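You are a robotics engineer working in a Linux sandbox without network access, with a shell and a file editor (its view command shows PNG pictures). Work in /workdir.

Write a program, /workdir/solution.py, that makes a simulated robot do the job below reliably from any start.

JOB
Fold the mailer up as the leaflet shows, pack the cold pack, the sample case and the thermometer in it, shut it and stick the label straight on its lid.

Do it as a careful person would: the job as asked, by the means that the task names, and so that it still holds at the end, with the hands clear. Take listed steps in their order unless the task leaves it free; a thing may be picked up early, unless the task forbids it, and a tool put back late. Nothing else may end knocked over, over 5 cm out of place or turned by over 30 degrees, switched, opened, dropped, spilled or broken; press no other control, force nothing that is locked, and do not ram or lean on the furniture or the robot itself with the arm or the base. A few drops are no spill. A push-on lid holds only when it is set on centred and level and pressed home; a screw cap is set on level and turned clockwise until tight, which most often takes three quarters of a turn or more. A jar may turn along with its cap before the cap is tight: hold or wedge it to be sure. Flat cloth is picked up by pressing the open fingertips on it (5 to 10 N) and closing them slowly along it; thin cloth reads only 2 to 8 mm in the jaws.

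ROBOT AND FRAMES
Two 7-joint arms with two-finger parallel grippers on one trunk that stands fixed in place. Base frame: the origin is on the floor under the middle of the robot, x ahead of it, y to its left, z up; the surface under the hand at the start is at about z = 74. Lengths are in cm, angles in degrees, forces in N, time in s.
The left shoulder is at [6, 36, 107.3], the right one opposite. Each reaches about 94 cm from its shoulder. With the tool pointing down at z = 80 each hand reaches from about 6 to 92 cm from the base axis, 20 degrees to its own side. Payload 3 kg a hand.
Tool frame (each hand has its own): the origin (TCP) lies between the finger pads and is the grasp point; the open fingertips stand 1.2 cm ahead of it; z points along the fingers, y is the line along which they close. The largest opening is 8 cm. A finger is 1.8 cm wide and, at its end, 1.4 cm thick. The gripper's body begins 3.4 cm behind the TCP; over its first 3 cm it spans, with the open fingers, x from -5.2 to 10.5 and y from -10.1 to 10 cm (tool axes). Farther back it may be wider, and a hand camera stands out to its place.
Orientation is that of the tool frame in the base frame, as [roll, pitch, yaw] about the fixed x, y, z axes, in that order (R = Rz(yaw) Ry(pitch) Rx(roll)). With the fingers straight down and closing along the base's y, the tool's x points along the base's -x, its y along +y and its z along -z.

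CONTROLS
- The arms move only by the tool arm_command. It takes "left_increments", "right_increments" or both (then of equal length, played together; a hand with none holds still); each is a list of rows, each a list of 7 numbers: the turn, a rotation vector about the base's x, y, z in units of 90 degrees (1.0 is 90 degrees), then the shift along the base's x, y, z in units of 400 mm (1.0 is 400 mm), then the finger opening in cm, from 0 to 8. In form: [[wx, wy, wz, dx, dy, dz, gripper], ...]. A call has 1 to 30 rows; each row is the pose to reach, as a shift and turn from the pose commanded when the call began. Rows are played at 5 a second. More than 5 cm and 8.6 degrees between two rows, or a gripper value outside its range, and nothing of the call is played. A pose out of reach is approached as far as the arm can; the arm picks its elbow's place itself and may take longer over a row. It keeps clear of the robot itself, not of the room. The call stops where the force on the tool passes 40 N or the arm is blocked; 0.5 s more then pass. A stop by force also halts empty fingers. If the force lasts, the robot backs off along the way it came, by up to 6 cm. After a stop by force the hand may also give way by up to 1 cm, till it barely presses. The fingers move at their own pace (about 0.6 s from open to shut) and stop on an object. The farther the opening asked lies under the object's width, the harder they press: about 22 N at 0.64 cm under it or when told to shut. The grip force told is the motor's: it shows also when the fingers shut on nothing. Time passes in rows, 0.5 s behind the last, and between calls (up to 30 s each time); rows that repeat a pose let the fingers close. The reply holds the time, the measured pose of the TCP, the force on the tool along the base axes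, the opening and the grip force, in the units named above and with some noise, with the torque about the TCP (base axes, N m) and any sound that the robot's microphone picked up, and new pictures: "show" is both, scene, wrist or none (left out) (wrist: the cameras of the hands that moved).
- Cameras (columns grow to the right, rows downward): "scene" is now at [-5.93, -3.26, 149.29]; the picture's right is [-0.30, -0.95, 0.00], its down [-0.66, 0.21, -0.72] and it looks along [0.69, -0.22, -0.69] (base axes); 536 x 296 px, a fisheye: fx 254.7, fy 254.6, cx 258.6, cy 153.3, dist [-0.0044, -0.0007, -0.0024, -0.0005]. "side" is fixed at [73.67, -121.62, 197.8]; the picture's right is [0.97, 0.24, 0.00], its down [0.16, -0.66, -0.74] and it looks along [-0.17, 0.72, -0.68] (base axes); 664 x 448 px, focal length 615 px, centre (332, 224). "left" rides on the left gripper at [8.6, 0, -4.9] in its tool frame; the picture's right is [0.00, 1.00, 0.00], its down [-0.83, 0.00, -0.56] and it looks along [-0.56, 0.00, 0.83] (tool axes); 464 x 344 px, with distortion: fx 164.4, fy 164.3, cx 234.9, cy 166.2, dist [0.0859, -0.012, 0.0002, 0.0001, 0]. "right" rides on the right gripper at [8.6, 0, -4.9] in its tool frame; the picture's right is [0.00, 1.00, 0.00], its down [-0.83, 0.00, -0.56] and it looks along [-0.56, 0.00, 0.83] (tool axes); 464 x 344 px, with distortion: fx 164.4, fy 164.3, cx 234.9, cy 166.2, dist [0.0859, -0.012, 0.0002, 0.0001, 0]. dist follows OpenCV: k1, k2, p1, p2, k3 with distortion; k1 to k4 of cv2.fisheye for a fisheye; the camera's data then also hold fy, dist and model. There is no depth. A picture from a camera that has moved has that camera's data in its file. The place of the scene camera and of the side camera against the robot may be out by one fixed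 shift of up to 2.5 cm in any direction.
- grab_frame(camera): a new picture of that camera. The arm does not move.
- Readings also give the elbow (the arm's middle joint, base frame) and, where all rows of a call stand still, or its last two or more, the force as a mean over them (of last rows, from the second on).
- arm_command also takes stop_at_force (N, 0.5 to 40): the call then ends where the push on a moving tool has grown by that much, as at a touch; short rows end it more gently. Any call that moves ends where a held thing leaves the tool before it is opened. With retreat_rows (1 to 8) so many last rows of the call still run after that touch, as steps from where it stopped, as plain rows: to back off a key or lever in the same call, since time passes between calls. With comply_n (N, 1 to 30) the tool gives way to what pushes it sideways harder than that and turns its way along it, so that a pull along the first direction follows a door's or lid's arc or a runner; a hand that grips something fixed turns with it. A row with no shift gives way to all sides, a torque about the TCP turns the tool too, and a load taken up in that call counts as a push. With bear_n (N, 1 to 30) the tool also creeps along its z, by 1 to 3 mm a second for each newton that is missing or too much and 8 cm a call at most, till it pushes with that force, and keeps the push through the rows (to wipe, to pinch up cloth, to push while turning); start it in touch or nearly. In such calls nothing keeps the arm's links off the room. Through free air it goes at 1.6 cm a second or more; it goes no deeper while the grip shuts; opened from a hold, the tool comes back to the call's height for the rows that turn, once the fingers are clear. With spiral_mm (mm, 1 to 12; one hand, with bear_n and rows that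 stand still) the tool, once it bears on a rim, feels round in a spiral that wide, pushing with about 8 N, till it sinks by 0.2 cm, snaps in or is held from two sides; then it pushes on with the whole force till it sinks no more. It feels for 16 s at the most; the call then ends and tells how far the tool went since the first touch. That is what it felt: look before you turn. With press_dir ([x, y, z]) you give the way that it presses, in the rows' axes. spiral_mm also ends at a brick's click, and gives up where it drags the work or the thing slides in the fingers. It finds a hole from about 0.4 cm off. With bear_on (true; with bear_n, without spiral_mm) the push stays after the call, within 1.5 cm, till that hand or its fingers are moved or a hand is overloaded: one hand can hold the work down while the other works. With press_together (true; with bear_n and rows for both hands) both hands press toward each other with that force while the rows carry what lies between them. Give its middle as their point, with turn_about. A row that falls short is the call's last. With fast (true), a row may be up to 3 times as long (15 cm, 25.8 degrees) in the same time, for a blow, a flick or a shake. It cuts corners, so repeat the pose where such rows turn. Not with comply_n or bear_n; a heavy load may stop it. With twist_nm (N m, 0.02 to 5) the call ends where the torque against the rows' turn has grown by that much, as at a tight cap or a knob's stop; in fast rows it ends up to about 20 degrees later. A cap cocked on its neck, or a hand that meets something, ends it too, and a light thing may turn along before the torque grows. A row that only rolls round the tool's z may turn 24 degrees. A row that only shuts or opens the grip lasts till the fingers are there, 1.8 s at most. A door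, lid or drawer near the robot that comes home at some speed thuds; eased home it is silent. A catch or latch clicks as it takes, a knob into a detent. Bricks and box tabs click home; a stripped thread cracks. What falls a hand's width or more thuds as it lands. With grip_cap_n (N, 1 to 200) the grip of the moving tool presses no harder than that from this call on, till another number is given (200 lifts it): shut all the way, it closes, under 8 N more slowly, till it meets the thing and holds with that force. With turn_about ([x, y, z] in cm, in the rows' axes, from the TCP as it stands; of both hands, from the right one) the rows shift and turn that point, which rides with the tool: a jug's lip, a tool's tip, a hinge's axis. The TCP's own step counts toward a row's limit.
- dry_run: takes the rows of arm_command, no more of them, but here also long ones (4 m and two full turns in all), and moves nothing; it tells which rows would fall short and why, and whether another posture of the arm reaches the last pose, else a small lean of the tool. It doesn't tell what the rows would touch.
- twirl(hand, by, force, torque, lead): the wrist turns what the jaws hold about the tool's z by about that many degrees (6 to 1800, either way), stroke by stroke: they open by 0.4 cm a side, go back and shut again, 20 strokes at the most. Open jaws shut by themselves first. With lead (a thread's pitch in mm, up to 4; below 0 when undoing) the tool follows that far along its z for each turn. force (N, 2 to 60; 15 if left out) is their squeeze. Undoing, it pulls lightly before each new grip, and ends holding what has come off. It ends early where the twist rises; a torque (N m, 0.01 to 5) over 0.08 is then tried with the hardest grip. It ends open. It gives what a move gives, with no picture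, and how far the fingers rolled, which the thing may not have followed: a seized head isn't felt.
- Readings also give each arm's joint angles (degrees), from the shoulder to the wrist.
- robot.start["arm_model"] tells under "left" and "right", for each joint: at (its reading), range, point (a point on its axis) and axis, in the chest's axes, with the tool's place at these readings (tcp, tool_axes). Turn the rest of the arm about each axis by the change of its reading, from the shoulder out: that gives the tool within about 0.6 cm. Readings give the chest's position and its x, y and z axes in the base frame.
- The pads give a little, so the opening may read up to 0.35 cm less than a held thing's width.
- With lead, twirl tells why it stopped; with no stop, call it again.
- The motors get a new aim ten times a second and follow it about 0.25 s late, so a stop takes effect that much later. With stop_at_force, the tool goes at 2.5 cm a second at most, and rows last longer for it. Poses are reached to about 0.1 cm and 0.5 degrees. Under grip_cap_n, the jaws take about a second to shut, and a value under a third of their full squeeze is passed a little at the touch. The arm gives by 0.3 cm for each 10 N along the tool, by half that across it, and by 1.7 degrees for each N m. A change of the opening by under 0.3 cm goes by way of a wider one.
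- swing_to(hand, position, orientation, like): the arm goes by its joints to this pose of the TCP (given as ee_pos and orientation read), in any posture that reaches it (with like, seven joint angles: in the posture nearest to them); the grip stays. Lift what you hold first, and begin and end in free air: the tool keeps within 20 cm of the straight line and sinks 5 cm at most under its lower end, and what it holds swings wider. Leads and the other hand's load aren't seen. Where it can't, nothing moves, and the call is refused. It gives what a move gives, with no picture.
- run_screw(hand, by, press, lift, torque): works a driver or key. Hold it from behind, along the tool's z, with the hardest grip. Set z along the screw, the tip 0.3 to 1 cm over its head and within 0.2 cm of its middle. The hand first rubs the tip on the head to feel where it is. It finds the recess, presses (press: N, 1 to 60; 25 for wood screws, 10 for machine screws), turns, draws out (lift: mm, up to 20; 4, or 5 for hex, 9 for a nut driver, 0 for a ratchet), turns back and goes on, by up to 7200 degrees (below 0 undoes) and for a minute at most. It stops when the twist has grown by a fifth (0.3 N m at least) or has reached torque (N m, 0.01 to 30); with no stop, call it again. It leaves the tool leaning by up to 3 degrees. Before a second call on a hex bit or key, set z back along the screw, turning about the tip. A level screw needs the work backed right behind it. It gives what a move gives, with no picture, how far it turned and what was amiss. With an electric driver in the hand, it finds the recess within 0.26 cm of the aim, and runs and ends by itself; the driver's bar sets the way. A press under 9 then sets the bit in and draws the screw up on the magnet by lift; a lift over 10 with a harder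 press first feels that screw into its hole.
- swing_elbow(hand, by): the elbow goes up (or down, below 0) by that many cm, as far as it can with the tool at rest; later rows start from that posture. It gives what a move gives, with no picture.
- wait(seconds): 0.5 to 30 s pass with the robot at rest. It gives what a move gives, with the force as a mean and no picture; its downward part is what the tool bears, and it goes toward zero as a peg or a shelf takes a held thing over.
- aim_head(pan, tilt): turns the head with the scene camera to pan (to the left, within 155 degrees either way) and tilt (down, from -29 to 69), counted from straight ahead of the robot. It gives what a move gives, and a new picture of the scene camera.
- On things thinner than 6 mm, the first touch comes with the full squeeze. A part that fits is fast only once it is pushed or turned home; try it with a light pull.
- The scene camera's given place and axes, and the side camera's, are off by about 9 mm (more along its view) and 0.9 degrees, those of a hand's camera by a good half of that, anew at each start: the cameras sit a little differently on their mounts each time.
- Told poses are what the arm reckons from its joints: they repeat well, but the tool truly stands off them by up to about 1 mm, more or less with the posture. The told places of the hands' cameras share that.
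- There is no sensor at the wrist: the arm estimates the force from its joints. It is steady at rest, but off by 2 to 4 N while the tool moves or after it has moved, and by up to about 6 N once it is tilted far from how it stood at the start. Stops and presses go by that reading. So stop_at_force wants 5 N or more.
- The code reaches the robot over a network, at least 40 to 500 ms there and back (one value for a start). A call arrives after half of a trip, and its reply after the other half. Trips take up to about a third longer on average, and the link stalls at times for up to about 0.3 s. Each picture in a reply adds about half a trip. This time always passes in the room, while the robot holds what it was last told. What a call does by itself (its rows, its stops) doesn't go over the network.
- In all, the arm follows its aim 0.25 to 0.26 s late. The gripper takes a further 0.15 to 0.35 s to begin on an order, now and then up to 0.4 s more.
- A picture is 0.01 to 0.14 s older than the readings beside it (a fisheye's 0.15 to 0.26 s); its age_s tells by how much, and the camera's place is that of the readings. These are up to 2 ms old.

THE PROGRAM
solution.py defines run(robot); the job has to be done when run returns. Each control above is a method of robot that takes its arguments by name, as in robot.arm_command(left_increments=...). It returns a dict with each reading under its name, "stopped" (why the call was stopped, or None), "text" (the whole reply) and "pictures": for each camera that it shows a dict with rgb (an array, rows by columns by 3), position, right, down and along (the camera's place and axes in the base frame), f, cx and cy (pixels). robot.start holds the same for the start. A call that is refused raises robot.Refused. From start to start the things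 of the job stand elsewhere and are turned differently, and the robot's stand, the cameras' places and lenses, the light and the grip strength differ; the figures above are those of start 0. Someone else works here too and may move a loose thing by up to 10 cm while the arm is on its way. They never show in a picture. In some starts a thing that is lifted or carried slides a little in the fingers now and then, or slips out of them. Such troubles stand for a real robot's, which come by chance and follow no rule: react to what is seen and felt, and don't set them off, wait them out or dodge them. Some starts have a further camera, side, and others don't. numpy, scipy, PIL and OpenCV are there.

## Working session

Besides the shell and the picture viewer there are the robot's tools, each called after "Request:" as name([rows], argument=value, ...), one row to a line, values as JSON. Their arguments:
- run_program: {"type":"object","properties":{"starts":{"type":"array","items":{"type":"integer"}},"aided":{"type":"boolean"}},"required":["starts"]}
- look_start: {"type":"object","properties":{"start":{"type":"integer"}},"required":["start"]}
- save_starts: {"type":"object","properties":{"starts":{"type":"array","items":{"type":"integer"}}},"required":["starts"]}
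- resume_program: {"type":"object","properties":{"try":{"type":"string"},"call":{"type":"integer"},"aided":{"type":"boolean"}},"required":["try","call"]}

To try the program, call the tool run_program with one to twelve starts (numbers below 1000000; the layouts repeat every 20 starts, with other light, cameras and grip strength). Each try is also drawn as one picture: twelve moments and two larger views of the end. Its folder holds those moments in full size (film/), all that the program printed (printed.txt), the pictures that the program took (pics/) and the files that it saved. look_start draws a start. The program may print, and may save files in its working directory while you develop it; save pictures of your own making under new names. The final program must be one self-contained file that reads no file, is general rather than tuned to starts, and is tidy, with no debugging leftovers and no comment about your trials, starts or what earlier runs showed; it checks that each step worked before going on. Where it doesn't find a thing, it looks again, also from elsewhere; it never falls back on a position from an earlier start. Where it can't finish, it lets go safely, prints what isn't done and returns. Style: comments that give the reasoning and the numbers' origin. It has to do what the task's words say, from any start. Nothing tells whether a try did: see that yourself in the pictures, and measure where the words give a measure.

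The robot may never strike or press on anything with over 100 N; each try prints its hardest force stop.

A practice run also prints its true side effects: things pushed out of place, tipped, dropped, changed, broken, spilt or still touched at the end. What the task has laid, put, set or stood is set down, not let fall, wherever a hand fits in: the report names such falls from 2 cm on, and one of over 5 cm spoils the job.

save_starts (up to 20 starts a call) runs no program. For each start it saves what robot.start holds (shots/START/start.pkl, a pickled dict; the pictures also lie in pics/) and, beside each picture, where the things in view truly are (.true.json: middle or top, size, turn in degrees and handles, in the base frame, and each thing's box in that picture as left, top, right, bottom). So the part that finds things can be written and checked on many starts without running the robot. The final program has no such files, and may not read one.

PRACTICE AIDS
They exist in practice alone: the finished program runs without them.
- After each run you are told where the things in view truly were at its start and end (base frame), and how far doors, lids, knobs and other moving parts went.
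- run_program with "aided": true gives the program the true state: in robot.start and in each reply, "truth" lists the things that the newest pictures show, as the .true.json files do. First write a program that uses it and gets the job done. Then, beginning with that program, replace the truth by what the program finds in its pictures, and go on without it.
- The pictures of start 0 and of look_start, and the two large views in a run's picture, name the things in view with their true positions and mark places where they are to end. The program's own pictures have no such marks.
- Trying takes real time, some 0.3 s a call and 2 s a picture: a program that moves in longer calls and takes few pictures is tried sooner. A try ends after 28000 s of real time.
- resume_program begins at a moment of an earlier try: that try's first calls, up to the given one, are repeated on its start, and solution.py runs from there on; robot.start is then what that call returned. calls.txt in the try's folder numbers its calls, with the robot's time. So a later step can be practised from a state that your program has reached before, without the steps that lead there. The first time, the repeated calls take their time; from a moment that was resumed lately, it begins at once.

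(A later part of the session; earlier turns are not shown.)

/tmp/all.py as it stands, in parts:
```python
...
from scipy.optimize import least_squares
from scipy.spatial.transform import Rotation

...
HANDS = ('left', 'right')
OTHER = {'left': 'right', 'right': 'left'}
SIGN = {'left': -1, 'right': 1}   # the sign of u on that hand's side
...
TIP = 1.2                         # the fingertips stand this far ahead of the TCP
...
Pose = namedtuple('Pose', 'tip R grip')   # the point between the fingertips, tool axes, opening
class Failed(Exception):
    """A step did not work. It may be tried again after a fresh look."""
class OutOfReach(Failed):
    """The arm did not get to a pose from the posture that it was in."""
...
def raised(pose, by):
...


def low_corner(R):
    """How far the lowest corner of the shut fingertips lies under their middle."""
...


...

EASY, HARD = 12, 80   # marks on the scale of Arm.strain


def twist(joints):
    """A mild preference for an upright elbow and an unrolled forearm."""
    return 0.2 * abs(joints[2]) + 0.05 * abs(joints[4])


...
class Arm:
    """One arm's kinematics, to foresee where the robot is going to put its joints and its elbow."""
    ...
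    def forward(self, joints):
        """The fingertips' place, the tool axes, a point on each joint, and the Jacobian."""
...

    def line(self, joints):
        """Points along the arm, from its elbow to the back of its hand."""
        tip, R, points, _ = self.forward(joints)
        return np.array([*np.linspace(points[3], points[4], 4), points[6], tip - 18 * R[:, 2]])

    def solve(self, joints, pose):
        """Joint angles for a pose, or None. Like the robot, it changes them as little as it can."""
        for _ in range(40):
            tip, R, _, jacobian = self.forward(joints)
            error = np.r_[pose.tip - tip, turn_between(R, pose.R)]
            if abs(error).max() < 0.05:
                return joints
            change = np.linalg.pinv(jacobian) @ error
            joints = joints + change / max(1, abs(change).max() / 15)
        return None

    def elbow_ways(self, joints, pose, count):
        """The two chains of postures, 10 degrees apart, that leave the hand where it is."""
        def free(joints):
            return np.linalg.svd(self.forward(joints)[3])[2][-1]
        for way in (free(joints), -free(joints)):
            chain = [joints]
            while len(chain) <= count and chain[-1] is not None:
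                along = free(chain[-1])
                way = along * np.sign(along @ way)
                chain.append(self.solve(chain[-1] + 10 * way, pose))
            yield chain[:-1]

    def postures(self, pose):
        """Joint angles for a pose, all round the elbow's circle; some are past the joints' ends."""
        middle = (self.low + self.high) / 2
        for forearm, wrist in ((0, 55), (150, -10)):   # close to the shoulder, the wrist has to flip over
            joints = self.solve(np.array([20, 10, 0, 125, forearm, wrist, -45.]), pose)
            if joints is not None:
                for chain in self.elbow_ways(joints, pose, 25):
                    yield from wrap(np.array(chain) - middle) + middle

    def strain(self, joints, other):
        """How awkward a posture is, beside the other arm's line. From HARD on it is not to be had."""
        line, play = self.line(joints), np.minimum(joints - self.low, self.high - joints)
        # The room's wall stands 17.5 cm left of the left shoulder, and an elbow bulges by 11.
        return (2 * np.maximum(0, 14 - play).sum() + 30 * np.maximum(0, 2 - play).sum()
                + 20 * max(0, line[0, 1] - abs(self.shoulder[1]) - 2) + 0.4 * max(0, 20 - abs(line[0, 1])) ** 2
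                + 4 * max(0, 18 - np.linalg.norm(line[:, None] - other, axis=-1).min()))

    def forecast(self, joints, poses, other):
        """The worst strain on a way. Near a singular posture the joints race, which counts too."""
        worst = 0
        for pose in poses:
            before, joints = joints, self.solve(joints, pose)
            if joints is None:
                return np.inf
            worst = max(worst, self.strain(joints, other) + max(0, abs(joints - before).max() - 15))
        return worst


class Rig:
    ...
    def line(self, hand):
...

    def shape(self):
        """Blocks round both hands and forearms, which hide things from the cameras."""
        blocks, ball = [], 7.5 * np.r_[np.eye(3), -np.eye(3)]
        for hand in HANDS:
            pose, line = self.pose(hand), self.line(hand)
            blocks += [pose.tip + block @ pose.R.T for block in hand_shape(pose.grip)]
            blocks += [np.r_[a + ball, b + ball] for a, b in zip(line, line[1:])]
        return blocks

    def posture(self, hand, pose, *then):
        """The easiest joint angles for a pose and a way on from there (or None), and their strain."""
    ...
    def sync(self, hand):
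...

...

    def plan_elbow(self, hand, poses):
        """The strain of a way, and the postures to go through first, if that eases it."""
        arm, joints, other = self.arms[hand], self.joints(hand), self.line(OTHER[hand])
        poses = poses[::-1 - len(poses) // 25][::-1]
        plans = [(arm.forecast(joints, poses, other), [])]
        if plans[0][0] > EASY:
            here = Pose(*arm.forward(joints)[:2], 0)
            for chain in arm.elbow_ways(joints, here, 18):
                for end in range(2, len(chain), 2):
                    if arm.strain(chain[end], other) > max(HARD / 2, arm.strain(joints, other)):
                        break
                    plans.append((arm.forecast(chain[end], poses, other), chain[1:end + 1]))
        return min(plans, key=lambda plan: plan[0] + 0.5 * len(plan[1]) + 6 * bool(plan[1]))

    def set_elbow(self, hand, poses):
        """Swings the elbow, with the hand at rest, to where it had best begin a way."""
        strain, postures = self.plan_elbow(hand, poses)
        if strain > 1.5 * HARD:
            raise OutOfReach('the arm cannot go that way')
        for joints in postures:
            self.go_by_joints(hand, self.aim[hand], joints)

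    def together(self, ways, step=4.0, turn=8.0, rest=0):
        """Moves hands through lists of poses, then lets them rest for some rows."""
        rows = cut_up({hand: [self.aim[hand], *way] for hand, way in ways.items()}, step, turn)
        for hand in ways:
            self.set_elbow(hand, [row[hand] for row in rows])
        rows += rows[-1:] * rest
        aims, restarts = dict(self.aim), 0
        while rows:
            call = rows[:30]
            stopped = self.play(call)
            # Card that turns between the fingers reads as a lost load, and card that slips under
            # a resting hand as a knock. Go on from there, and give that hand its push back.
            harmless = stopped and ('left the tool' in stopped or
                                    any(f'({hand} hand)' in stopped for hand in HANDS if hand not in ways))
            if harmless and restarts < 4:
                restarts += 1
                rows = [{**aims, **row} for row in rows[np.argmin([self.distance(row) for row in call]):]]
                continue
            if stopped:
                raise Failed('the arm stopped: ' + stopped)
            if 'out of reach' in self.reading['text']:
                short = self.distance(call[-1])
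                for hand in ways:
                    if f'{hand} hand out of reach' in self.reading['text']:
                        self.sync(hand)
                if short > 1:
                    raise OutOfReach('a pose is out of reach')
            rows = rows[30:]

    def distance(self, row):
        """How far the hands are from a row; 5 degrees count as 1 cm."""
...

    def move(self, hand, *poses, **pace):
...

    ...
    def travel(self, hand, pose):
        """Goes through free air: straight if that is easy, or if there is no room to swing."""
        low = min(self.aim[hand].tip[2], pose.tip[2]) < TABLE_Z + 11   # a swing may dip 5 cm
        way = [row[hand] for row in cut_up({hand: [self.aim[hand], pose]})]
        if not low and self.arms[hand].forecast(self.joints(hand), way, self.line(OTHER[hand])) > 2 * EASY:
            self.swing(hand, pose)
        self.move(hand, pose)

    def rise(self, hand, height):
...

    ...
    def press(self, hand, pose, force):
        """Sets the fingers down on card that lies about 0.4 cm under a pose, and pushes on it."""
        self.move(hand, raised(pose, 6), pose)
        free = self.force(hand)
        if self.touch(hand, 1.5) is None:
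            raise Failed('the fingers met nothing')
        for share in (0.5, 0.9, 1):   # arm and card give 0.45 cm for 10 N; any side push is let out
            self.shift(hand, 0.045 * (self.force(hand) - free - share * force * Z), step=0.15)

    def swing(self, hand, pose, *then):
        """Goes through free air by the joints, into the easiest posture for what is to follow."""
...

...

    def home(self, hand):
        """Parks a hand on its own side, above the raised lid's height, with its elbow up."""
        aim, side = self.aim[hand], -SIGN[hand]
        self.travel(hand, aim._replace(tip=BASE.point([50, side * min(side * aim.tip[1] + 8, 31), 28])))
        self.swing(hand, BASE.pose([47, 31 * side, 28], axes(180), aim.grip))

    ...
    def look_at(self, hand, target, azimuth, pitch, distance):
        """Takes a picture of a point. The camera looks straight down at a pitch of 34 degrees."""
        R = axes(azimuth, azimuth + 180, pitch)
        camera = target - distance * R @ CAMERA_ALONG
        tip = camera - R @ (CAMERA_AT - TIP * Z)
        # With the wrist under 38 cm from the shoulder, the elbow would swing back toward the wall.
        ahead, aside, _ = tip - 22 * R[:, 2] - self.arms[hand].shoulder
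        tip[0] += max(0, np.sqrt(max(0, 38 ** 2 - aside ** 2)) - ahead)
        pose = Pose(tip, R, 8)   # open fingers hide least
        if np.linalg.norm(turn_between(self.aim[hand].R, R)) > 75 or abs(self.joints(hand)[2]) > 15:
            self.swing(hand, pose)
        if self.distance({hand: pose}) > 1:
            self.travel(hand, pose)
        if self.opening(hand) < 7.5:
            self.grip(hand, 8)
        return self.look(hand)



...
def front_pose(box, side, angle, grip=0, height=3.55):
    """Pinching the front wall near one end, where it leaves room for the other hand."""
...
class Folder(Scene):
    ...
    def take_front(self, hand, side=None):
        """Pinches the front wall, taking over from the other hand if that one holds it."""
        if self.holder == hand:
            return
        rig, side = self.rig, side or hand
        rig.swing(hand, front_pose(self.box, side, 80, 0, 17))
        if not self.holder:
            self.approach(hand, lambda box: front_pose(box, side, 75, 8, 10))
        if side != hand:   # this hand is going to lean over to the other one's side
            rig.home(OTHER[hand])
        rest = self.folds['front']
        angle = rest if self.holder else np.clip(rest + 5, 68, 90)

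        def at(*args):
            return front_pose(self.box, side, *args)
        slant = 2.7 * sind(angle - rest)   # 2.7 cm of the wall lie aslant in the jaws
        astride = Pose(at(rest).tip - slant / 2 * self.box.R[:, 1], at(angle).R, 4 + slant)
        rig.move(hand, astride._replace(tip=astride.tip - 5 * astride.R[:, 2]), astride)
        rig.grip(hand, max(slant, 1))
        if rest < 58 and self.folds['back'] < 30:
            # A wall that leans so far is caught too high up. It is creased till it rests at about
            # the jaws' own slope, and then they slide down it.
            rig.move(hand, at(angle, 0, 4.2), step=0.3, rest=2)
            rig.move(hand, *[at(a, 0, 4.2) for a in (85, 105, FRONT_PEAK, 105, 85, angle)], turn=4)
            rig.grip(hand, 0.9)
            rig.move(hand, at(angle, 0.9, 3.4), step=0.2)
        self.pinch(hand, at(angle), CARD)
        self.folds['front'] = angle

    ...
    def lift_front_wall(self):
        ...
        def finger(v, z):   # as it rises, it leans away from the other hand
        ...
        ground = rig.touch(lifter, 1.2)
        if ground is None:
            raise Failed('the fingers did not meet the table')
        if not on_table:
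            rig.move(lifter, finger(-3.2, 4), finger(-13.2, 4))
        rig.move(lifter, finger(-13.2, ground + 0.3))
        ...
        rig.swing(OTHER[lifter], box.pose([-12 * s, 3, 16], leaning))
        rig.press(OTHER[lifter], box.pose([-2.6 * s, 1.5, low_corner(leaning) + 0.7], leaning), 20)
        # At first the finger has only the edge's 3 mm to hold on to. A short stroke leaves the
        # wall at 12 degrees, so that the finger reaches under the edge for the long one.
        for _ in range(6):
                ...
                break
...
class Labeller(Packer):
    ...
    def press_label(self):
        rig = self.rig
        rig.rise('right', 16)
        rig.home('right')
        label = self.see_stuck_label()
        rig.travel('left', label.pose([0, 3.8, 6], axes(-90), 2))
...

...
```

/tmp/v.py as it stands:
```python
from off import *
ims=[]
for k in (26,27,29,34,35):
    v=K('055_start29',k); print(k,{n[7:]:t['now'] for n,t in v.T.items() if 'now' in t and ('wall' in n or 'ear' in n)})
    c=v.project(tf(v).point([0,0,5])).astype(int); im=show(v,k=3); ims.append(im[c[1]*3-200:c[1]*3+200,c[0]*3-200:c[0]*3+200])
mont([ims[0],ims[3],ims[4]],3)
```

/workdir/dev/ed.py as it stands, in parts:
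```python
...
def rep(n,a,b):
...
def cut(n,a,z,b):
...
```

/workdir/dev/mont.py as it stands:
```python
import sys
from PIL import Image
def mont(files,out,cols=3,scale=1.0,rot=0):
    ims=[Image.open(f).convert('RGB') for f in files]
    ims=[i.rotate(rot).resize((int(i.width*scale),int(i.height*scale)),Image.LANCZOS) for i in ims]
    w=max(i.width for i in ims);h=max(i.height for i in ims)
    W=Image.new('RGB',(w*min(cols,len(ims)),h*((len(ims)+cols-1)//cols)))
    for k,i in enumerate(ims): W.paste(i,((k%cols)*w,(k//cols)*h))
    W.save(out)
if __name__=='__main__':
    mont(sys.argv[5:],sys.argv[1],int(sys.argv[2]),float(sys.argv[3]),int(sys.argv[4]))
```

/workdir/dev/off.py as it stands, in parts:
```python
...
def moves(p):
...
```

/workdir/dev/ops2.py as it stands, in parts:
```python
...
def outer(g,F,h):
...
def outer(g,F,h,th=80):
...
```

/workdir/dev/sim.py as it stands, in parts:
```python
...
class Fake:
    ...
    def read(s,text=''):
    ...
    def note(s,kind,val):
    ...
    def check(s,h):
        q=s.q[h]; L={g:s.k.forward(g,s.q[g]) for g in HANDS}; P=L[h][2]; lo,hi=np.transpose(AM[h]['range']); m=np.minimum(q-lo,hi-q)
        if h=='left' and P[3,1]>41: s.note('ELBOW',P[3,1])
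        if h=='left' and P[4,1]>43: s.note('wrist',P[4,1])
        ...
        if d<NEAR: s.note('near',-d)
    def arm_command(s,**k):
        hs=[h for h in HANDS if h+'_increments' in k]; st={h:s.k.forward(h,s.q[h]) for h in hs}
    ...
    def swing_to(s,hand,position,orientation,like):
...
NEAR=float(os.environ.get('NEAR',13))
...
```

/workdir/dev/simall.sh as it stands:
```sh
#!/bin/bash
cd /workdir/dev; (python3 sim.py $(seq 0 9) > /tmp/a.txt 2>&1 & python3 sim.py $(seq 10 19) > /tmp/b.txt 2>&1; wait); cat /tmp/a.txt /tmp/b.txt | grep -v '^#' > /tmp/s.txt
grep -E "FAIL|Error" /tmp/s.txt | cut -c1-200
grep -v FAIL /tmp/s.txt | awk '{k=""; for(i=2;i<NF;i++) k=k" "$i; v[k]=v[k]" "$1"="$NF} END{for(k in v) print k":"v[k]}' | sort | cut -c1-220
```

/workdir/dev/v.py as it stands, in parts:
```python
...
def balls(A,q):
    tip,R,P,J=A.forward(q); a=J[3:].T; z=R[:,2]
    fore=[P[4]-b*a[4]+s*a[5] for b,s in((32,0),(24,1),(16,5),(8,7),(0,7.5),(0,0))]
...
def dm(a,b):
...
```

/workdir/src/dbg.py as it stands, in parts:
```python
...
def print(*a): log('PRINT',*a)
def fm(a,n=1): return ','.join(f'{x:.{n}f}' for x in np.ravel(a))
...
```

```bash
cd /workdir/dev; cat >> v.py <<'E'
print('-----')
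for d,c in (('075_start41','332'),('075_start42','299')):
    M=moves(d); tr=open('/workdir/runs/'+d+'/trace.txt').read().split('\n')
    i=[t.split(' ')[0] for t in tr].index(c)
    for j in (i-1,i,i+1):
        n,k,r=M[j]
        B={h:balls(A[h],np.array(r[h+'_joint angles'])) for h in HANDS}
        print(dm(B['left'][0],B['right'][0]),list(k),*[fm(r[h+'_joint angles'],0)+' p'+fm(r[h+'_ee_pos'])+' f'+fm(r[h+'_contact_force']) for h in HANDS])
    print(M[i][2]['text'][-600:])
    for h in HANDS: print(h,np.round(B[h][0]).tolist())
E
python3 v.py | sed -n '/-----/,$p' | cut -c1-330; cd ..; python3 dev/mont.py pics/m.png 2 1.1 0 runs/075_start41/fail337_scene.png runs/075_start42/fail30*_scene.png  runs/075_start41/fail338_left.png runs/075_start41/fail339_right.png
```

```text
-----
(np.float64(30.1), (9, 5)) ['hand', 'position', 'like', 'orientation'] 57,16,-10,154,55,10,-97 p36.6,11.1,78.9 f1.2,2.8,4.4 -2,29,23,150,-6,-19,-8 p48.7,-14.1,78.3 f-1.6,-0.4,0.8
(np.float64(18.4), (6, 4)) ['right_increments'] 57,16,-10,154,55,10,-97 p36.6,11.2,78.9 f1.3,1.9,2.4 59,30,-13,146,25,-17,32 p46.1,-6.6,78.2 f-1.9,-0.2,-0.4
(np.float64(18.3), (6, 4)) ['left_increments', 'right_increments'] 56,16,-10,154,55,10,-97 p36.6,11.2,78.9 f1.9,0.6,0.5 59,30,-13,146,25,-16,32 p46.1,-6.6,78.2 f-2.1,-0.1,-0.7
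.62, 78.22]
right_orientation: [170.2, 22.5, 169.7]
right_contact_force: [-1.9, -0.2, -0.4]
right_torque: [0.03, -0.45, 0.15]
right_opening: 8.01
right_grip_force: 0.1
right_joint angles: [58.6, 29.8, -13.2, 145.7, 24.8, -16.8, 31.5]
right_elbow: [19.39, -17.61, 130.71]
right joints allow a turn about the tool's z of: [0.0, -340.0]
chest position: [-0.01, 0.01, 107.29]
chest axes: [[1.0, 0.0, 0.0], [0.0, 1.0, 0.0], [0.0, 0.0, 1.0]]
head pan, tilt: [22.4, 53.2]
stops so far: 1
stopped in row 18 (left hand): the arm was blocked (arm near the other arm); the commanded pose is now the measured one
left [[16.0, 23.0, 136.0], [33.0, 9.0, 68.0], [32.0, 11.0, 76.0], [30.0, 16.0, 83.0], [28.0, 19.0, 91.0], [27.0, 20.0, 99.0], [28.0, 13.0, 100.0], [37.0, 14.0, 102.0], [37.0, 14.0, 97.0], [37.0, 13.0, 91.0]]
right [[19.0, -18.0, 131.0], [26.0, -12.0, 125.0], [27.0, -11.0, 117.0], [26.0, -7.0, 109.0], [27.0, -5.0, 101.0], [28.0, -5.0, 93.0], [31.0, -12.0, 94.0], [37.0, -9.0, 100.0], [39.0, -8.0, 94.0], [41.0, -8.0, 89.0]]
(np.float64(23.9), (8, 5)) ['hand', 'position', 'like', 'orientation'] 52,17,-15,150,53,13,-104 p41.6,15.1,78.9 f0.5,-0.4,2.2 2,36,35,130,67,-12,-73 p53.8,-10.1,78.3 f-0.2,0.6,-0.3
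(np.float64(17.9), (6, 4)) ['right_increments'] 52,17,-15,150,53,13,-104 p41.6,15.2,78.9 f0.4,-0.2,0.8 60,34,-16,134,27,-9,28 p51.0,-2.7,78.2 f-1.5,-0.2,0.6
(np.float64(18.4), (6, 4)) ['left_increments', 'right_increments'] 40,16,-5,151,45,11,-99 p41.6,15.2,78.9 f1.3,0.0,-1.0 61,35,-17,134,28,-9,29 p51.1,-2.6,78.2 f-2.2,0.6,0.5
4, 78.23]
right_orientation: [170.4, 22.3, 171.1]
right_contact_force: [-1.5, -0.2, 0.6]
right_torque: [0.33, 0.06, 0.16]
right_opening: 8.01
right_grip_force: 0.1
right_joint angles: [60.0, 34.5, -15.9, 134.2, 26.9, -9.0, 28.1]
right_elbow: [20.21, -16.0, 128.9]
right joints allow a turn about the tool's z of: [0.0, -330.0]
chest position: [-0.02, -0.01, 107.31]
chest axes: [[1.0, 0.0, 0.0001], [0.0, 1.0, 0.0], [-0.0001, 0.0, 1.0]]
head pan, tilt: [5.7, 38.2]
stops so far: 1
stopped in row 18 (left hand): the arm was blocked (arm near the other arm); the commanded pose is now the measured one
left [[19.0, 26.0, 135.0], [39.0, 13.0, 68.0], [37.0, 15.0, 76.0], [35.0, 20.0, 83.0], [33.0, 23.0, 91.0], [32.0, 24.0, 99.0], [33.0, 17.0, 100.0], [42.0, 18.0, 102.0], [42.0, 18.0, 97.0], [42.0, 17.0, 91.0]]
right [[20.0, -16.0, 129.0], [27.0, -9.0, 124.0], [29.0, -8.0, 117.0], [29.0, -4.0, 109.0], [31.0, -1.0, 101.0], [33.0, -1.0, 93.0], [35.0, -8.0, 93.0], [42.0, -5.0, 100.0], [44.0, -4.0, 94.0], [46.0, -4.0, 89.0]]
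```

View /workdir/pics/m.png

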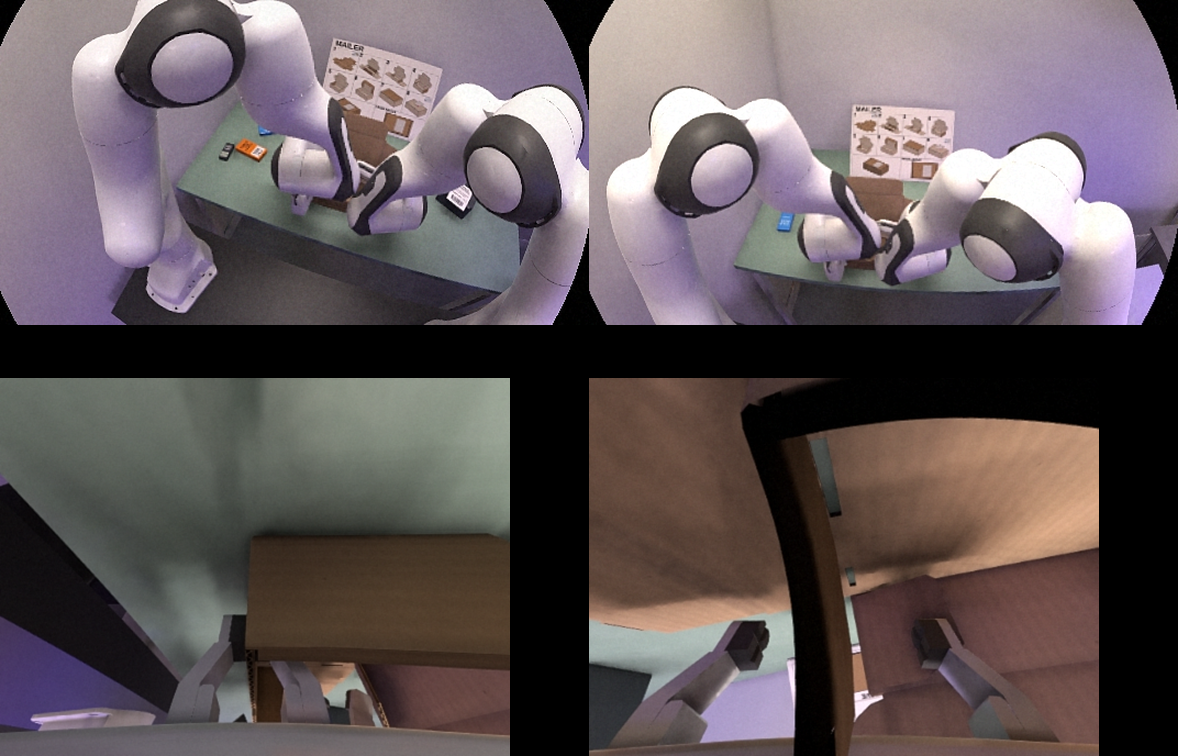

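```bash
cd /workdir/dev; sed -i 's/a=J\[3:\].T; z/a=SIGN[A.hand]*J[3:].T; z/' v.py; sed -i '/^print(.-----.)/,$d' v.py; cat >> v.py <<'E'
E
python3 v.py | sed 's/np.float64//' | cut -c1-160
```

```text
/workdir/runs/075_start40
  arms ((12.7), (8, 5), '77 lift_front_wall:1257', False)
  arms ((15.2), (5, 7), '202 fold_left_ears:1381 fold_ears:1312', False)
  arms ((15.2), (5, 9), '176 fold_back_wall:1285', False)
  own ((17.9), (2, 0), '234 pinch:1130 let_go:1167', 'r', '-69,42,96,154,-72,41,-6')
  own ((18.8), (2, 1), '259 bend_right_ears:1390 fold_ears:1315', 'r', '107,-54,-99,152,-74,35,-1')
  own ((18.9), (2, 0), '232 pinch:1130 let_go:1166', 'r', '-55,42,77,151,-86,35,4')
  right elbow min y -59.81
/workdir/runs/075_start41
  arms ((11.0), (5, 4), '334 fold_right_ears:1408 fold_ears:1312', True)
  arms ((11.0), (5, 4), '341 back_off:1798', False)
  arms ((11.1), (5, 4), '342 back_off:1799', True)
  own ((18.5), (2, 0), '186 pinch:1130 let_go:1167', 'r', '-65,51,94,152,-78,49,-2')
  own ((18.8), (2, 0), '137 fold_back_wall:1288', 'r', '-48,59,71,154,-113,50,23')
  own ((19.2), (2, 0), '141 fold_back_wall:1290 tilt_front:1170', 'r', '-48,57,70,152,-105,46,18')
  right elbow min y -63.29
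/workdir/runs/075_start42
  arms ((11.0), (4, 5), '315 back_off:1801', False)
  arms ((11.1), (5, 4), '303 fold_right_ears:1408 fold_ears:1312', True)
  arms ((11.2), (5, 4), '308 back_off:1798', False)
  own ((18.2), (2, 1), '330 take_front:1140 approach:1119', 'l', '76,-21,-53,164,-40,21,-31')
  own ((18.2), (2, 1), '335 back_off:1801', 'l', '76,-21,-53,164,-40,21,-31')
  own ((19.1), (2, 1), '337 back_off:1798', 'l', '71,-20,-47,165,-35,20,-35')
  right elbow min y -57.7
/workdir/runs/075_start45
  arms ((12.6), (5, 8), '110 lift_front_wall:1257', False)
  arms ((14.8), (5, 7), '114 lift_front_wall:1260', False)
  arms ((16.1), (6, 7), '100 lift_front_wall:1256', False)
  own ((18.8), (4, 0), '47 pick:1502 reach_item:1472', 'l', '-66,-30,96,168,76,31,-51')
  own ((21.0), (4, 0), '46 pick:1502 reach_item:1471', 'l', '-51,-46,69,165,57,54,-41')
  own ((21.4), (4, 0), '55 make_way:1550', 'l', '-101,-16,128,166,74,13,-56')
  right elbow min y -39.2
/workdir/runs/075_start47
  arms ((12.5), (5, 8), '128 lift_front_wall:1257', False)
  arms ((15.0), (5, 7), '136 lift_front_wall:1260', False)
  arms ((15.9), (5, 8), '115 lift_front_wall:1256', False)
  own ((11.8), (2, 1), '144 hold_for:1187 take_front:1138', 'r', '98,-40,-53,172,-63,39,20')
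  own ((12.1), (2, 1), '201 take_front:1140 approach:1119', 'r', '102,-44,-66,168,-70,42,6')
  own ((13.6), (2, 1), '230 hold_for:1187 take_front:1150', 'r', '91,-2,-57,164,-86,3,28')
  right elbow min y -53.7
/workdir/runs/075_start49
  arms ((11.5), (5, 8), '65 lift_front_wall:1257', False)
  arms ((14.0), (5, 7), '55 lift_front_wall:1256', False)
  arms ((14.4), (5, 7), '69 lift_front_wall:1260', False)
  own ((21.4), (2, 1), '278 bend_right_ears:1390 fold_ears:1310', 'r', '82,-44,-67,154,-44,44,-14')
  own ((22.1), (2, 1), '285 back_off:1795 let_go:1165', 'r', '84,-43,-68,152,-44,44,-14')
  own ((22.2), (2, 1), '284 back_off:1801', 'r', '84,-43,-68,152,-44,44,-14')
  right elbow min y -56.69
```

```bash
cd /workdir/dev; cat ed.py; cat > e.py <<'E'
from ed import *
cut('p3','    def line(self, joints):','    def solve(','''    def line(self, joints):
        """The middles of balls, 11 cm wide, that fill the shoulder (2), elbow, forearm (5) and wrist."""
        tip, R, points, jacobian = self.forward(joints)
        pivots = SIGN[self.hand] * jacobian[3:].T   # the left arm is the right one's mirror image
        forearm = np.array([(-32, 0), (-24, 1), (-16, 5), (-8, 7), (0, 7.5), (0, 0)]) @ pivots[4:6]
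        return np.vstack([points[0] + np.outer([-6, 6], pivots[1]), points[3], points[4] + forearm,
                          tip - np.outer([25, 19, 13], R[:, 2])])

''')
rep('p3','''    def elbow_ways(self, joints, pose, count):
        """The two chains of postures, 10 degrees apart, that leave the hand where it is."""
''','''    def elbow_ways(self, joints, count):
        """The two chains of postures, 10 degrees apart, that leave the hand where it is."""
        pose = Pose(*self.forward(joints)[:2], 0)

''')
rep('p3','self.elbow_ways(joints, pose, 25)','self.elbow_ways(joints, 25)')
cut('p3','        # The room\'s wall stands 17.5','    def forecast(','''        outward = abs(line[2, 1]) - abs(self.shoulder[1])
        # The room's wall stands 17.5 cm beside the left shoulder, and an elbow bulges by 11.
        # Between the elbows there is the robot's head.
        return (3 * np.sum(np.maximum(0, 8 - play) ** 2) + 20 * max(0, outward - 2) + 0.4 * max(0, -outward - 16) ** 2
                + 5 * max(0, 15 - cdist(line, other).min()) ** 2 + 4 * max(0, 17 - cdist(line[:2], line[4:]).min()) ** 2)

''')
rep('p0','from scipy.spatial.transform','from scipy.spatial.distance import cdist\nfrom scipy.spatial.transform')
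rep('p3','''            blocks += [np.r_[a + ball, b + ball] for a, b in zip(line, line[1:])]''','''            blocks += [np.r_[a + ball, b + ball] for a, b in zip(line[2:], line[3:-1])]''')
cut('p3','    def plan_elbow(','    def together(','''    def ease_way(self, hand, poses):
        """Swings an elbow of either arm, with the hands at rest, where that makes a way easier."""
        poses = poses[::-1 - len(poses) // 25][::-1]

        def forecast(joints):
            return self.arms[hand].forecast(joints[hand], poses, self.arms[OTHER[hand]].line(joints[OTHER[hand]]))
        for _ in range(2):
            now = {h: self.joints(h) for h in HANDS}
            strain = forecast(now)
            if strain < EASY:
                return
            plans = [(strain, strain, hand, [])]
            for h, arm in self.arms.items():
                other = self.line(OTHER[h])
                for chain in arm.elbow_ways(now[h], 15):
                    for end in range(2, len(chain), 2):
                        there = arm.strain(chain[end], other)
                        if there > max(HARD / 2, arm.strain(now[h], other)):
                            break
                        strain = max(there, forecast({**now, h: chain[end]}))
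                        bother = 10 + 1.5 * end + twist(chain[end]) - twist(now[h])
                        plans.append((strain + bother, strain, h, chain[1:end + 1]))
            _, strain, h, postures = min(plans, key=lambda plan: plan[0])
            if not postures:
                break
            for joints in postures:
                if not self.go_by_joints(h, self.aim[h], joints):
                    break
        if strain > 2 * HARD:
            raise OutOfReach('the arm cannot go that way')

''')
rep('p3','self.set_elbow(hand,','self.ease_way(hand,')
rep('p3','''            harmless = stopped and ('left the tool' in stopped or
                                    any(''','''            harmless = stopped and ('left the tool' in stopped or 'force' in stopped and
                                    any(''')
cut('p3','''        if strain > 1.5 * HARD:
            raise OutOfReach('a pose is out of reach')''','    def home(','''        if strain > 2 * HARD:
            raise OutOfReach('a pose is out of reach')
        if not self.go_by_joints(hand, pose, joints):
            self.move(hand, pose._replace(grip=self.aim[hand].grip))

    def go_by_joints(self, hand, pose, joints):
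        """Tells whether the robot has found a way into that posture."""
        try:
            self.reading = self.robot.swing_to(
                hand=hand, position=(pose.tip - TIP * pose.R[:, 2]).tolist(), like=joints.tolist(),
                orientation=Rotation.from_matrix(pose.R).as_euler('xyz', degrees=True).tolist())
        except self.robot.Refused:
            return False
        self.aim[hand] = pose._replace(grip=self.aim[hand].grip)
        if self.reading['stopped']:
            self.sync(hand)
            raise Failed('the arm stopped: ' + self.reading['stopped'])
        return True

''')
rep('p3','EASY, HARD = 12, 80','EASY, HARD = 20, 80')
rep('p3','> 2 * EASY:','> EASY:')
rep('p6','''        rig.swing(hand, front_pose(self.box, side, 80, 0, 17))''','''        rig.swing(hand, front_pose(self.box, side, 82 if self.folds['back'] > 30 else 95, 0, 16))''')
E
python3 e.py
python3 - <<'E'
s=open('/workdir/dev/sim.py').read()
a=s.index("        if h=='left' and P[3,1]>41"); b=s.index("    def arm_command")
s=s[:a]+'''        if abs(P[3,1])>(41 if h=='left' else 43): s.note(h[0]+' ELBOW',abs(P[3,1]))
        if h=='left' and s.A[h].line(q)[3:,1].max()>46: s.note('wrist',s.A[h].line(q)[3:,1].max())
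        if abs(P[3,1])<12: s.note(h[0]+' inward',-abs(P[3,1]))
        if m.min()<4: s.note(f'{h[0]} q{m.argmin()+1}',-m.min())
        l=s.A[h].line(q); d=cdist(l,s.A[OTHER[h]].line(s.q[OTHER[h]])).min()
        if d<NEAR: s.note('near',-d)
        d=cdist(l[:2],l[4:]).min()
        if d<14.5: s.note(h[0]+' own',-d)
        if abs(q[2])>80: s.note(h[0]+' twist',abs(q[2]))
'''+s[b:]
open('/workdir/dev/sim.py','w').write(s)
E
time SH=1 ./simall.sh
```

```text
"""ed.rep(file, old, new) / ed.cut(file, start, end, new) with checks"""
import glob
def path(n): return glob.glob(f'/workdir/src/{n}*.py')[0]
def rep(n,a,b):
    s=open(path(n)).read(); assert s.count(a)==1,(n,s.count(a),a[:60]); open(path(n),'w').write(s.replace(a,b))
def cut(n,a,z,b):
    s=open(path(n)).read(); assert s.count(a)==1,(n,s.count(a),a[:60]); i=s.index(a); j=s.index(z,i+1) if z else len(s); open(path(n),'w').write(s[:i]+b+s[j:])
3 FAIL fold the back wall the arm cannot go that way fold_back_wall:1295 carry:1204 move:638 together:607 ease_way:601
4 FAIL fold the left ears the arm cannot go that way fold_left_ears:1403 fold_ears:1334 move:638 together:607 ease_way:601
7 FAIL fold the left ears the arm cannot go that way fold_left_ears:1403 fold_ears:1334 move:638 together:607 ease_way:601
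8 FAIL fold the left ears the arm cannot go that way fold_left_ears:1403 fold_ears:1337 move:638 together:607 ease_way:601
10 FAIL fold the left ears the arm cannot go that way fold_left_ears:1403 fold_ears:1334 move:638 together:607 ease_way:601
16 FAIL fold the left ears the arm cannot go that way fold_left_ears:1403 fold_ears:1334 move:638 together:607 ease_way:601
 bend_right_ears:1412 fold_ears:1332 r jump: 0=37.8 1=37.8 2=36.5 5=36.3 6=37.8 9=39.8 11=40.1 12=38.9 13=40.4 14=38.5 15=37.8 17=39.7 18=36.7 19=36.3
 bend_right_ears:1412 tilt_front:1192 l q6: 5=1.7 18=3.2 19=1.7
 fold_back_wall:1294 take_front:1178 l inward: 0=9.6
 fold_back_wall:1295 carry:1204 l inward: 0=11.3
 fold_back_wall:1295 carry:1204 shift: 0=100 3=100
 fold_back_wall:1299 approach:1141 r jump: 6=35.2
 fold_back_wall:1299 approach:1141 r twist: 4=99.9 5=97.6 7=97.8 8=92.0 10=94.2 16=102.2
 fold_back_wall:1299 approach:1141 shift: 4=100 5=120 7=60 8=120 10=120 16=120 18=100
 fold_back_wall:1299 carry:1204 r q6: 18=4.0
 fold_back_wall:1299 carry:1204 r twist: 4=125.8 5=133.0 7=130.8 8=133.0 10=132.2 16=122.9
 fold_back_wall:1299 carry:1204 shift: 1=139 6=99 11=40 13=40 18=40
 fold_back_wall:1299 pinch:1149 r twist: 4=126.5
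 fold_back_wall:1299 take_front:1172 r jump: 6=41.4 11=41.1
 fold_back_wall:1299 take_front:1172 r twist: 4=119.2 5=121.0 7=121.3 8=118.5 10=119.1 16=125.8
 fold_back_wall:1299 take_front:1172 shift: 4=59 11=120 13=40 14=40 17=80
 fold_back_wall:1299 take_front:1173 shift: 11=40
 fold_back_wall:1299 take_front:1177 r twist: 5=120.6 8=118.1 10=118.7
 fold_back_wall:1299 take_front:1178 r inward: 16=11.7
 fold_back_wall:1299 take_front:1178 r twist: 4=125.6 5=140.2 7=131.1 8=137.6 10=130.2 16=122.8
 fold_back_wall:1299 take_front:1178 shift: 1=219 4=40 5=40 7=60 8=40 10=20 18=100
 fold_back_wall:1299 take_front:1180 r twist: 4=126.7 7=131.1 8=126.0 10=124.9 16=123.7
 fold_back_wall:1307 r jump: 1=59.1 12=73.0 18=40.7
 fold_back_wall:1307 r twist: 0=81.8 1=111.5 4=121.7 5=137.6 7=119.0 8=153.4 10=138.1 12=110.0 15=84.0 16=117.0
 fold_back_wall:1307 shift: 0=40 1=60 4=20 5=20 8=20 10=20 11=20 12=40 15=60 16=20
 fold_back_wall:1309 r twist: 4=126.8 7=125.1 8=133.2 10=131.4 16=121.5
 fold_back_wall:1309 shift: 0=20 1=39 12=59 15=20 18=20
 fold_back_wall:1310 r q4: 12=3.5
 fold_back_wall:1310 r twist: 4=135.4 7=127.9 8=132.7 10=143.9 16=121.5
 fold_back_wall:1310 shift: 0=60 1=60 2=40 5=80 6=60 8=20 11=60 12=40 13=40 14=60 15=60 18=60 19=40
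 fold_back_wall:1312 tilt_front:1192 r twist: 4=142.0 7=132.7 8=147.0 10=151.3 16=146.5
 fold_back_wall:1312 tilt_front:1192 shift: 8=40 12=40 16=40
 fold_back_wall:1313 shift: 1=40 4=40 5=60 7=40 8=40 10=40 11=40 12=80 15=20 16=60 18=40 19=20
 fold_left_ears:1402 carry:1204 r twist: 4=142.2 7=132.5 8=147.0 10=151.8 16=146.8
 fold_left_ears:1403 fold_ears:1332 l jump: 0=39.7 1=39.7 2=40.5 4=39.7 5=40.3 6=35.4 7=39.7 8=43.4 9=35.4 10=39.7 11=39.7 12=39.7 13=39.7 14=37.8 15=40.1 16=39.7 17=37.8 18=39.7 19=40.3
 fold_left_ears:1403 fold_ears:1332 r twist: 4=152.7 10=150.7 16=153.8
 fold_left_ears:1403 fold_ears:1332 shift: 4=40 10=20 16=40
 fold_left_ears:1403 fold_ears:1334 l q6: 8=1.3
 fold_left_ears:1403 fold_ears:1334 near: 8=11.8 11=12.6
 fold_left_ears:1403 fold_ears:1334 shift: 0=60 1=60 2=60 4=60 5=80 7=100 8=120 10=60 12=40 13=60 15=60 16=60 17=40 18=60 19=80
 fold_left_ears:1403 tilt_front:1192 r inward: 7=11.5
 fold_left_ears:1403 tilt_front:1192 r twist: 4=139.5 7=130.9 8=145.3 10=149.7 16=142.1
 fold_right_ears:1429 approach:1141 l jump: 0=35.3 14=35.3
 fold_right_ears:1429 approach:1141 shift: 1=20 13=20 15=20
 fold_right_ears:1429 take_front:1172 l jump: 0=38.6 5=35.7 14=38.6 19=35.7
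 fold_right_ears:1429 take_front:1172 shift: 1=80 13=80 15=80
 fold_right_ears:1430 fold_ears:1334 shift: 1=100 5=140 13=80 15=100 18=18 19=140
 fold_right_ears:1430 fold_ears:1339 r twist: 5=86.7 19=86.7
 lay_label:1768 peel_label:1724 r inward: 15=10.3
 lay_label:1768 peel_label:1724 r own: 14=14.2
 lay_label:1768 peel_label:1725 r inward: 15=4.0
 lay_label:1768 peel_label:1725 r own: 14=13.8
 lay_label:1768 peel_label:1725 r twist: 0=119.5 14=109.4
 lay_label:1768 peel_label:1725 shift: 0=20
 lay_label:1768 peel_label:1726 r twist: 0=118.9 14=112.5
 lay_label:1768 peel_label:1726 shift: 14=20
 lay_label:1768 peel_label:1727 r inward: 15=4.1
 lay_label:1768 peel_label:1727 r twist: 0=117.5 14=110.0
 lay_label:1768 peel_label:1728 r inward: 15=4.5
 lay_label:1768 peel_label:1728 r twist: 0=116.8 14=109.1
 lay_label:1768 peel_label:1730 r inward: 15=8.4
 lift_front_wall:1239 approach:1141 r twist: 5=105.0 7=101.0 8=99.8 10=113.4
 lift_front_wall:1239 approach:1141 shift: 5=40
 lift_front_wall:1264 r twist: 5=110.3 7=102.0 10=127.3
 lift_front_wall:1265 r inward: 7=10.8
 lift_front_wall:1265 r twist: 5=153.1 7=111.8 8=113.3 10=135.9
 lift_front_wall:1265 shift: 5=80
 lift_front_wall:1266 r inward: 7=10.6
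 lift_front_wall:1266 r twist: 5=154.0 7=112.5 8=114.2 10=136.7
 lift_front_wall:1270 r twist: 5=153.5 7=106.2 10=133.5
 lift_front_wall:1270 shift: 5=20
 lift_front_wall:1271 r twist: 5=148.6 7=112.8 8=113.6 10=139.7
 lift_front_wall:1274 l inward: 11=11.8
 lift_front_wall:1274 l twist: 11=146.0
 lift_front_wall:1274 shift: 3=180 11=40
 lift_front_wall:1278 near: 6=12.9
 lift_front_wall:1278 r twist: 5=150.0 7=113.1 8=113.1 10=141.1
 lift_front_wall:1278 shift: 3=20
 lift_front_wall:1279 near: 8=12.8 11=12.8 12=12.6 13=12.9 15=12.5 16=12.9 19=12.4
 lift_front_wall:1279 r twist: 5=148.0 7=112.2 8=125.3 10=139.0
 lift_front_wall:1279 shift: 0=60 1=100 2=80 3=20 4=120 6=100 7=120 8=40 9=80 14=80 17=99
 lift_front_wall:1281 r twist: 5=147.4 7=105.8 8=114.4 10=128.1
 lift_front_wall:1281 shift: 5=40
 lift_front_wall:1282 l twist: 11=144.1
 lift_front_wall:1282 shift: 1=20 4=20 6=20 7=20
 lift_front_wall:1284 l twist: 2=82.5 11=127.1 17=82.5
 lift_front_wall:1286 r twist: 7=87.6
 lock_left_side:1416 carry:1204 l q6: 5=2.5 19=2.5
 lock_right_side:1439 roll_flap:1371 shift: 5=60 19=60
 lock_right_side:1439 roll_flap:1387 shift: 18=60
 make_way:1569 draw_out:1515 shift: 16=40
 make_way:1569 draw_out:1516 l q7: 16=3.5
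 make_way:1569 leave_table:1504 l twist: 5=115.9
 make_way:1569 pick:1527 l twist: 5=122.6
 make_way:1569 reach_item:1493 l twist: 5=103.3
 make_way:1569 reach_item:1494 l twist: 5=96.0
 make_way:1572 l twist: 5=125.3
 make_way:1577 leave_table:1503 l twist: 5=123.4
 make_way:1577 leave_table:1504 l twist: 5=121.9
 pack:1602 draw_out:1514 l twist: 0=128.9 1=129.5 12=126.4 18=126.3 19=129.2
 pack:1602 draw_out:1515 shift: 17=20
 pack:1602 draw_out:1516 l twist: 0=125.4 1=124.3 12=123.8 18=126.7 19=124.8
 pack:1602 leave_table:1504 l twist: 0=113.7 1=110.6 12=111.0 18=120.8 19=111.9
 pack:1602 leave_table:1504 shift: 18=20
 pack:1602 pick:1527 l twist: 11=123.7 18=125.1
 pack:1602 reach_item:1493 l twist: 0=82.8 1=82.6 19=82.4
 pack:1602 reach_item:1493 shift: 18=279
 pack:1602 reach_item:1494 l twist: 0=110.5 1=111.3 11=95.8 12=103.2 18=100.8 19=110.6
 pack:1605 leave_table:1503 l twist: 11=111.6 18=114.1
 pack:1605 leave_table:1504 l twist: 11=100.0 18=103.1
 pack:1608 approach:1141 l twist: 18=91.5
 pack:1608 approach:1141 shift: 18=99
 press_label:1788 near: 0=10.5 1=10.7 2=10.7 5=11.2 6=10.7 9=10.9 11=10.6 12=10.8 13=10.7 14=11.6 15=10.8 17=10.9 18=10.6 19=11.2
 press_label:1788 shift: 0=40 1=40 2=40 5=40 6=40 9=40 11=40 12=40 13=40 14=40 15=40 17=40 18=40 19=40
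 raise_left_flap:1407 scoop_flap:1355 shift: 9=60
real	3m9.859s
user	5m53.809s
sys	0m0.395s
```

```bash
cd /workdir/dev; cat > e.py <<'E'
from ed import *
cut('p3','        outward = abs(line[2, 1])','    def forecast(','''        # The room's wall stands 17.5 cm beside the left shoulder, and an elbow bulges by 11.
        elbow_in = abs(self.shoulder[1]) + 6.5 - abs(line[2, 1])
        margins = np.r_[(play - 1) / 3.5, elbow_in / 5, np.hypot(*line[2, :2] - NECK) / 12 - 1,
                        (cdist(line, other).min() - 11) / 4, (cdist(line[:2], line[4:]).min() - 12) / 4]
        return HARD * np.sum(np.maximum(0, 1 - margins) ** 2) + 0.5 * np.maximum(0, 12 - play).sum()

''')
rep('p3','''marks on the scale of Arm.strain
''','''marks on the scale of Arm.strain
NECK = (-6, 0)        # where the robot's head stands, between the elbows
''')
rep('p3','''    """A mild preference for an upright elbow and an unrolled forearm."""
    return 0.2 * abs(joints[2]) + 0.05 * abs(joints[4])''','''    """A preference for an upright elbow and an unrolled forearm, on the same scale."""
    return (joints[2] / 17) ** 2 + abs(joints[4]) / 15''')
rep('p6','''        rig.press(OTHER[lifter], box.pose([-2.6 * s, 1.5, low_corner(leaning) + 0.7], leaning), 20)
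''','''        hold = box.pose([-2.6 * s, 1.5, low_corner(leaning) + 0.7], leaning)
        rig.move(OTHER[lifter], raised(hold, 6), hold)
        rig.ease_way(lifter, [finger(-10, 4), finger(-6, 5.5)])
        rig.press(OTHER[lifter], hold, 20)
''')
rep('p3','''        self.move(hand, raised(pose, 6), pose)
''','''        if self.distance({hand: pose}) > 1:
            self.move(hand, raised(pose, 6), pose)
''')
rep('p7','''        rig.rise('right', 16)
        rig.home('right')
        label =''','''        for hand in HANDS:
            rig.rise(hand, 16)
            rig.home(hand)
        label =''')
E
python3 e.py; sed -i 's/abs(q\[2\])>80/abs(q[2])>90 and os.environ.get("TW")/; s/max()>35: s.note(h\[0\]+. jump/max()>45: s.note(h[0]+'"'"' jump/' sim.py; sed -i 's/cut -c1-220/cut -c1-150/' simall.sh; time SH=1 ./simall.sh
```

```text
4 FAIL fold the back wall the arm cannot go that way fold_back_wall:1304 hold_for:1211 take_front:1180 move:639 together:608 ease_way:602
5 FAIL make room for the blank the arm cannot go that way make_way:1574 pick:1528 draw_out:1520 shift:642 move:639 together:608 ease_way:602
7 FAIL fold the left ears the arm cannot go that way fold_left_ears:1408 fold_ears:1339 move:639 together:608 ease_way:602
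8 FAIL fold the left ears the arm cannot go that way fold_left_ears:1408 fold_ears:1337 move:639 together:608 ease_way:602
10 FAIL fold the left ears the arm cannot go that way fold_left_ears:1408 fold_ears:1339 move:639 together:608 ease_way:602
 bend_right_ears:1417 tilt_front:1194 l q6: 18=3.3 19=1.6
 fold_back_wall:1299 take_front:1180 l inward: 0=9.6
 fold_back_wall:1300 carry:1206 l inward: 0=11.3 3=10.0
 fold_back_wall:1300 carry:1206 shift: 0=100 3=100
 fold_back_wall:1301 let_go:1189 l inward: 3=11.4
 fold_back_wall:1301 let_go:1189 shift: 3=80
 fold_back_wall:1301 let_go:1190 l q6: 3=2.5
 fold_back_wall:1301 let_go:1191 l q6: 0=3.3 3=2.7
 fold_back_wall:1301 let_go:1191 shift: 3=40
 fold_back_wall:1304 approach:1143 r jump: 16=58.3
 fold_back_wall:1304 approach:1143 shift: 4=40 7=100 8=120 10=120 14=40 18=100
 fold_back_wall:1304 carry:1206 r q4: 11=2.8
 fold_back_wall:1304 carry:1206 r q6: 11=1.9 18=3.8
 fold_back_wall:1304 carry:1206 shift: 6=99 7=40 11=60
 fold_back_wall:1304 take_front:1174 r q4: 8=2.9
 fold_back_wall:1304 take_front:1174 r q6: 11=2.5
 fold_back_wall:1304 take_front:1174 shift: 8=60 10=79 11=79 13=40 17=60 18=40
 fold_back_wall:1304 take_front:1179 r q6: 11=3.0
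 fold_back_wall:1304 take_front:1179 shift: 10=20
 fold_back_wall:1304 take_front:1180 r inward: 8=5.7 10=5.0
 fold_back_wall:1304 take_front:1180 shift: 1=199 4=60 7=20 10=20 16=80
 fold_back_wall:1304 take_front:1181 shift: 10=20 16=140
 fold_back_wall:1304 take_front:1182 shift: 1=119 8=20
 fold_back_wall:1312 near: 10=12.0
 fold_back_wall:1312 r inward: 10=9.5
 fold_back_wall:1312 r jump: 1=52.3 3=73.1 11=59.9 12=65.1
 fold_back_wall:1312 r q4: 11=3.8
 fold_back_wall:1312 shift: 0=40 1=80 7=40 8=40 10=20 12=60 15=60
 fold_back_wall:1313 near: 10=12.1
 fold_back_wall:1313 shift: 10=60
 fold_back_wall:1314 r inward: 10=9.7
 fold_back_wall:1314 shift: 1=79 3=79 10=40 12=79
 fold_back_wall:1315 r q4: 3=4.0 12=3.7
 fold_back_wall:1315 shift: 0=60 1=40 2=40 3=40 6=40 11=80 12=40 13=60 14=60 15=80 16=40 18=80 19=60
 fold_back_wall:1317 tilt_front:1194 shift: 8=20
 fold_back_wall:1318 shift: 1=40 3=40 7=40 8=40 11=40 12=40 16=40 18=40
 fold_left_ears:1407 carry:1206 shift: 7=20
 fold_left_ears:1408 fold_ears:1337 near: 7=12.9 10=13.0
 fold_left_ears:1408 fold_ears:1337 r inward: 8=11.8
 fold_left_ears:1408 fold_ears:1337 shift: 8=20
 fold_left_ears:1408 fold_ears:1339 l q6: 8=1.3
 fold_left_ears:1408 fold_ears:1339 shift: 0=60 1=60 2=60 3=60 7=100 8=120 10=100 11=60 12=60 13=60 15=60 16=60 17=20 18=60 19=80
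 fold_left_ears:1408 fold_ears:1342 l ELBOW: 8=43.9
 fold_left_ears:1408 fold_ears:1342 l q6: 8=1.5
 fold_left_ears:1408 fold_ears:1342 l q7: 8=2.9
 fold_left_ears:1408 tilt_front:1194 r inward: 10=11.8
 fold_left_ears:1408 tilt_front:1194 shift: 8=20 17=39
 fold_right_ears:1434 approach:1143 shift: 0=40 1=20 13=20 14=40 15=20
 fold_right_ears:1434 take_front:1174 shift: 1=80 13=80 15=80
 fold_right_ears:1435 fold_ears:1339 r inward: 19=11.2
 fold_right_ears:1435 fold_ears:1339 shift: 0=20 1=100 13=80 14=20 15=100 18=139 19=80
 lay_label:1773 peel_label:1729 r own: 14=14.0
 lay_label:1773 peel_label:1729 r q4: 15=2.3
 lay_label:1773 peel_label:1730 r own: 14=13.4
 lay_label:1773 peel_label:1730 r q4: 15=3.0
 lift_front_wall:1241 approach:1143 r q4: 7=3.4 8=3.2
 lift_front_wall:1241 approach:1143 shift: 7=20 8=20
 lift_front_wall:1277 shift: 3=140
 lift_front_wall:1278 near: 3=12.2
 lift_front_wall:1278 shift: 0=40 1=100 2=80 3=20 4=100 6=80 7=120 9=80 14=80 16=120 17=99
 lift_front_wall:1279 near: 3=12.3
 lift_front_wall:1279 shift: 3=20
 lift_front_wall:1283 l inward: 3=8.0
 lift_front_wall:1283 near: 3=12.3
 lift_front_wall:1283 shift: 3=60
 lift_front_wall:1284 l inward: 3=8.1
 lift_front_wall:1284 near: 3=10.8 12=12.6 13=12.9 15=12.7 19=12.3
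 lift_front_wall:1284 shift: 3=139 8=139
 lift_front_wall:1286 near: 3=12.6
 lift_front_wall:1286 shift: 8=40
 lift_front_wall:1287 shift: 1=20 3=20 16=40
 lift_front_wall:1291 shift: 3=40
 lock_left_side:1421 carry:1206 l q6: 19=2.5
 lock_right_side:1444 roll_flap:1376 near: 19=13.0
 lock_right_side:1444 roll_flap:1376 shift: 14=20
 lock_right_side:1444 roll_flap:1392 shift: 19=40
 pack:1607 draw_out:1520 shift: 12=20
 pack:1607 leave_table:1509 shift: 18=20
 pack:1607 reach_item:1498 shift: 18=279
 pack:1613 approach:1143 shift: 18=119
 raise_left_flap:1412 scoop_flap:1360 shift: 9=60
real	3m26.906s
user	6m14.151s
sys	0m0.416s
```

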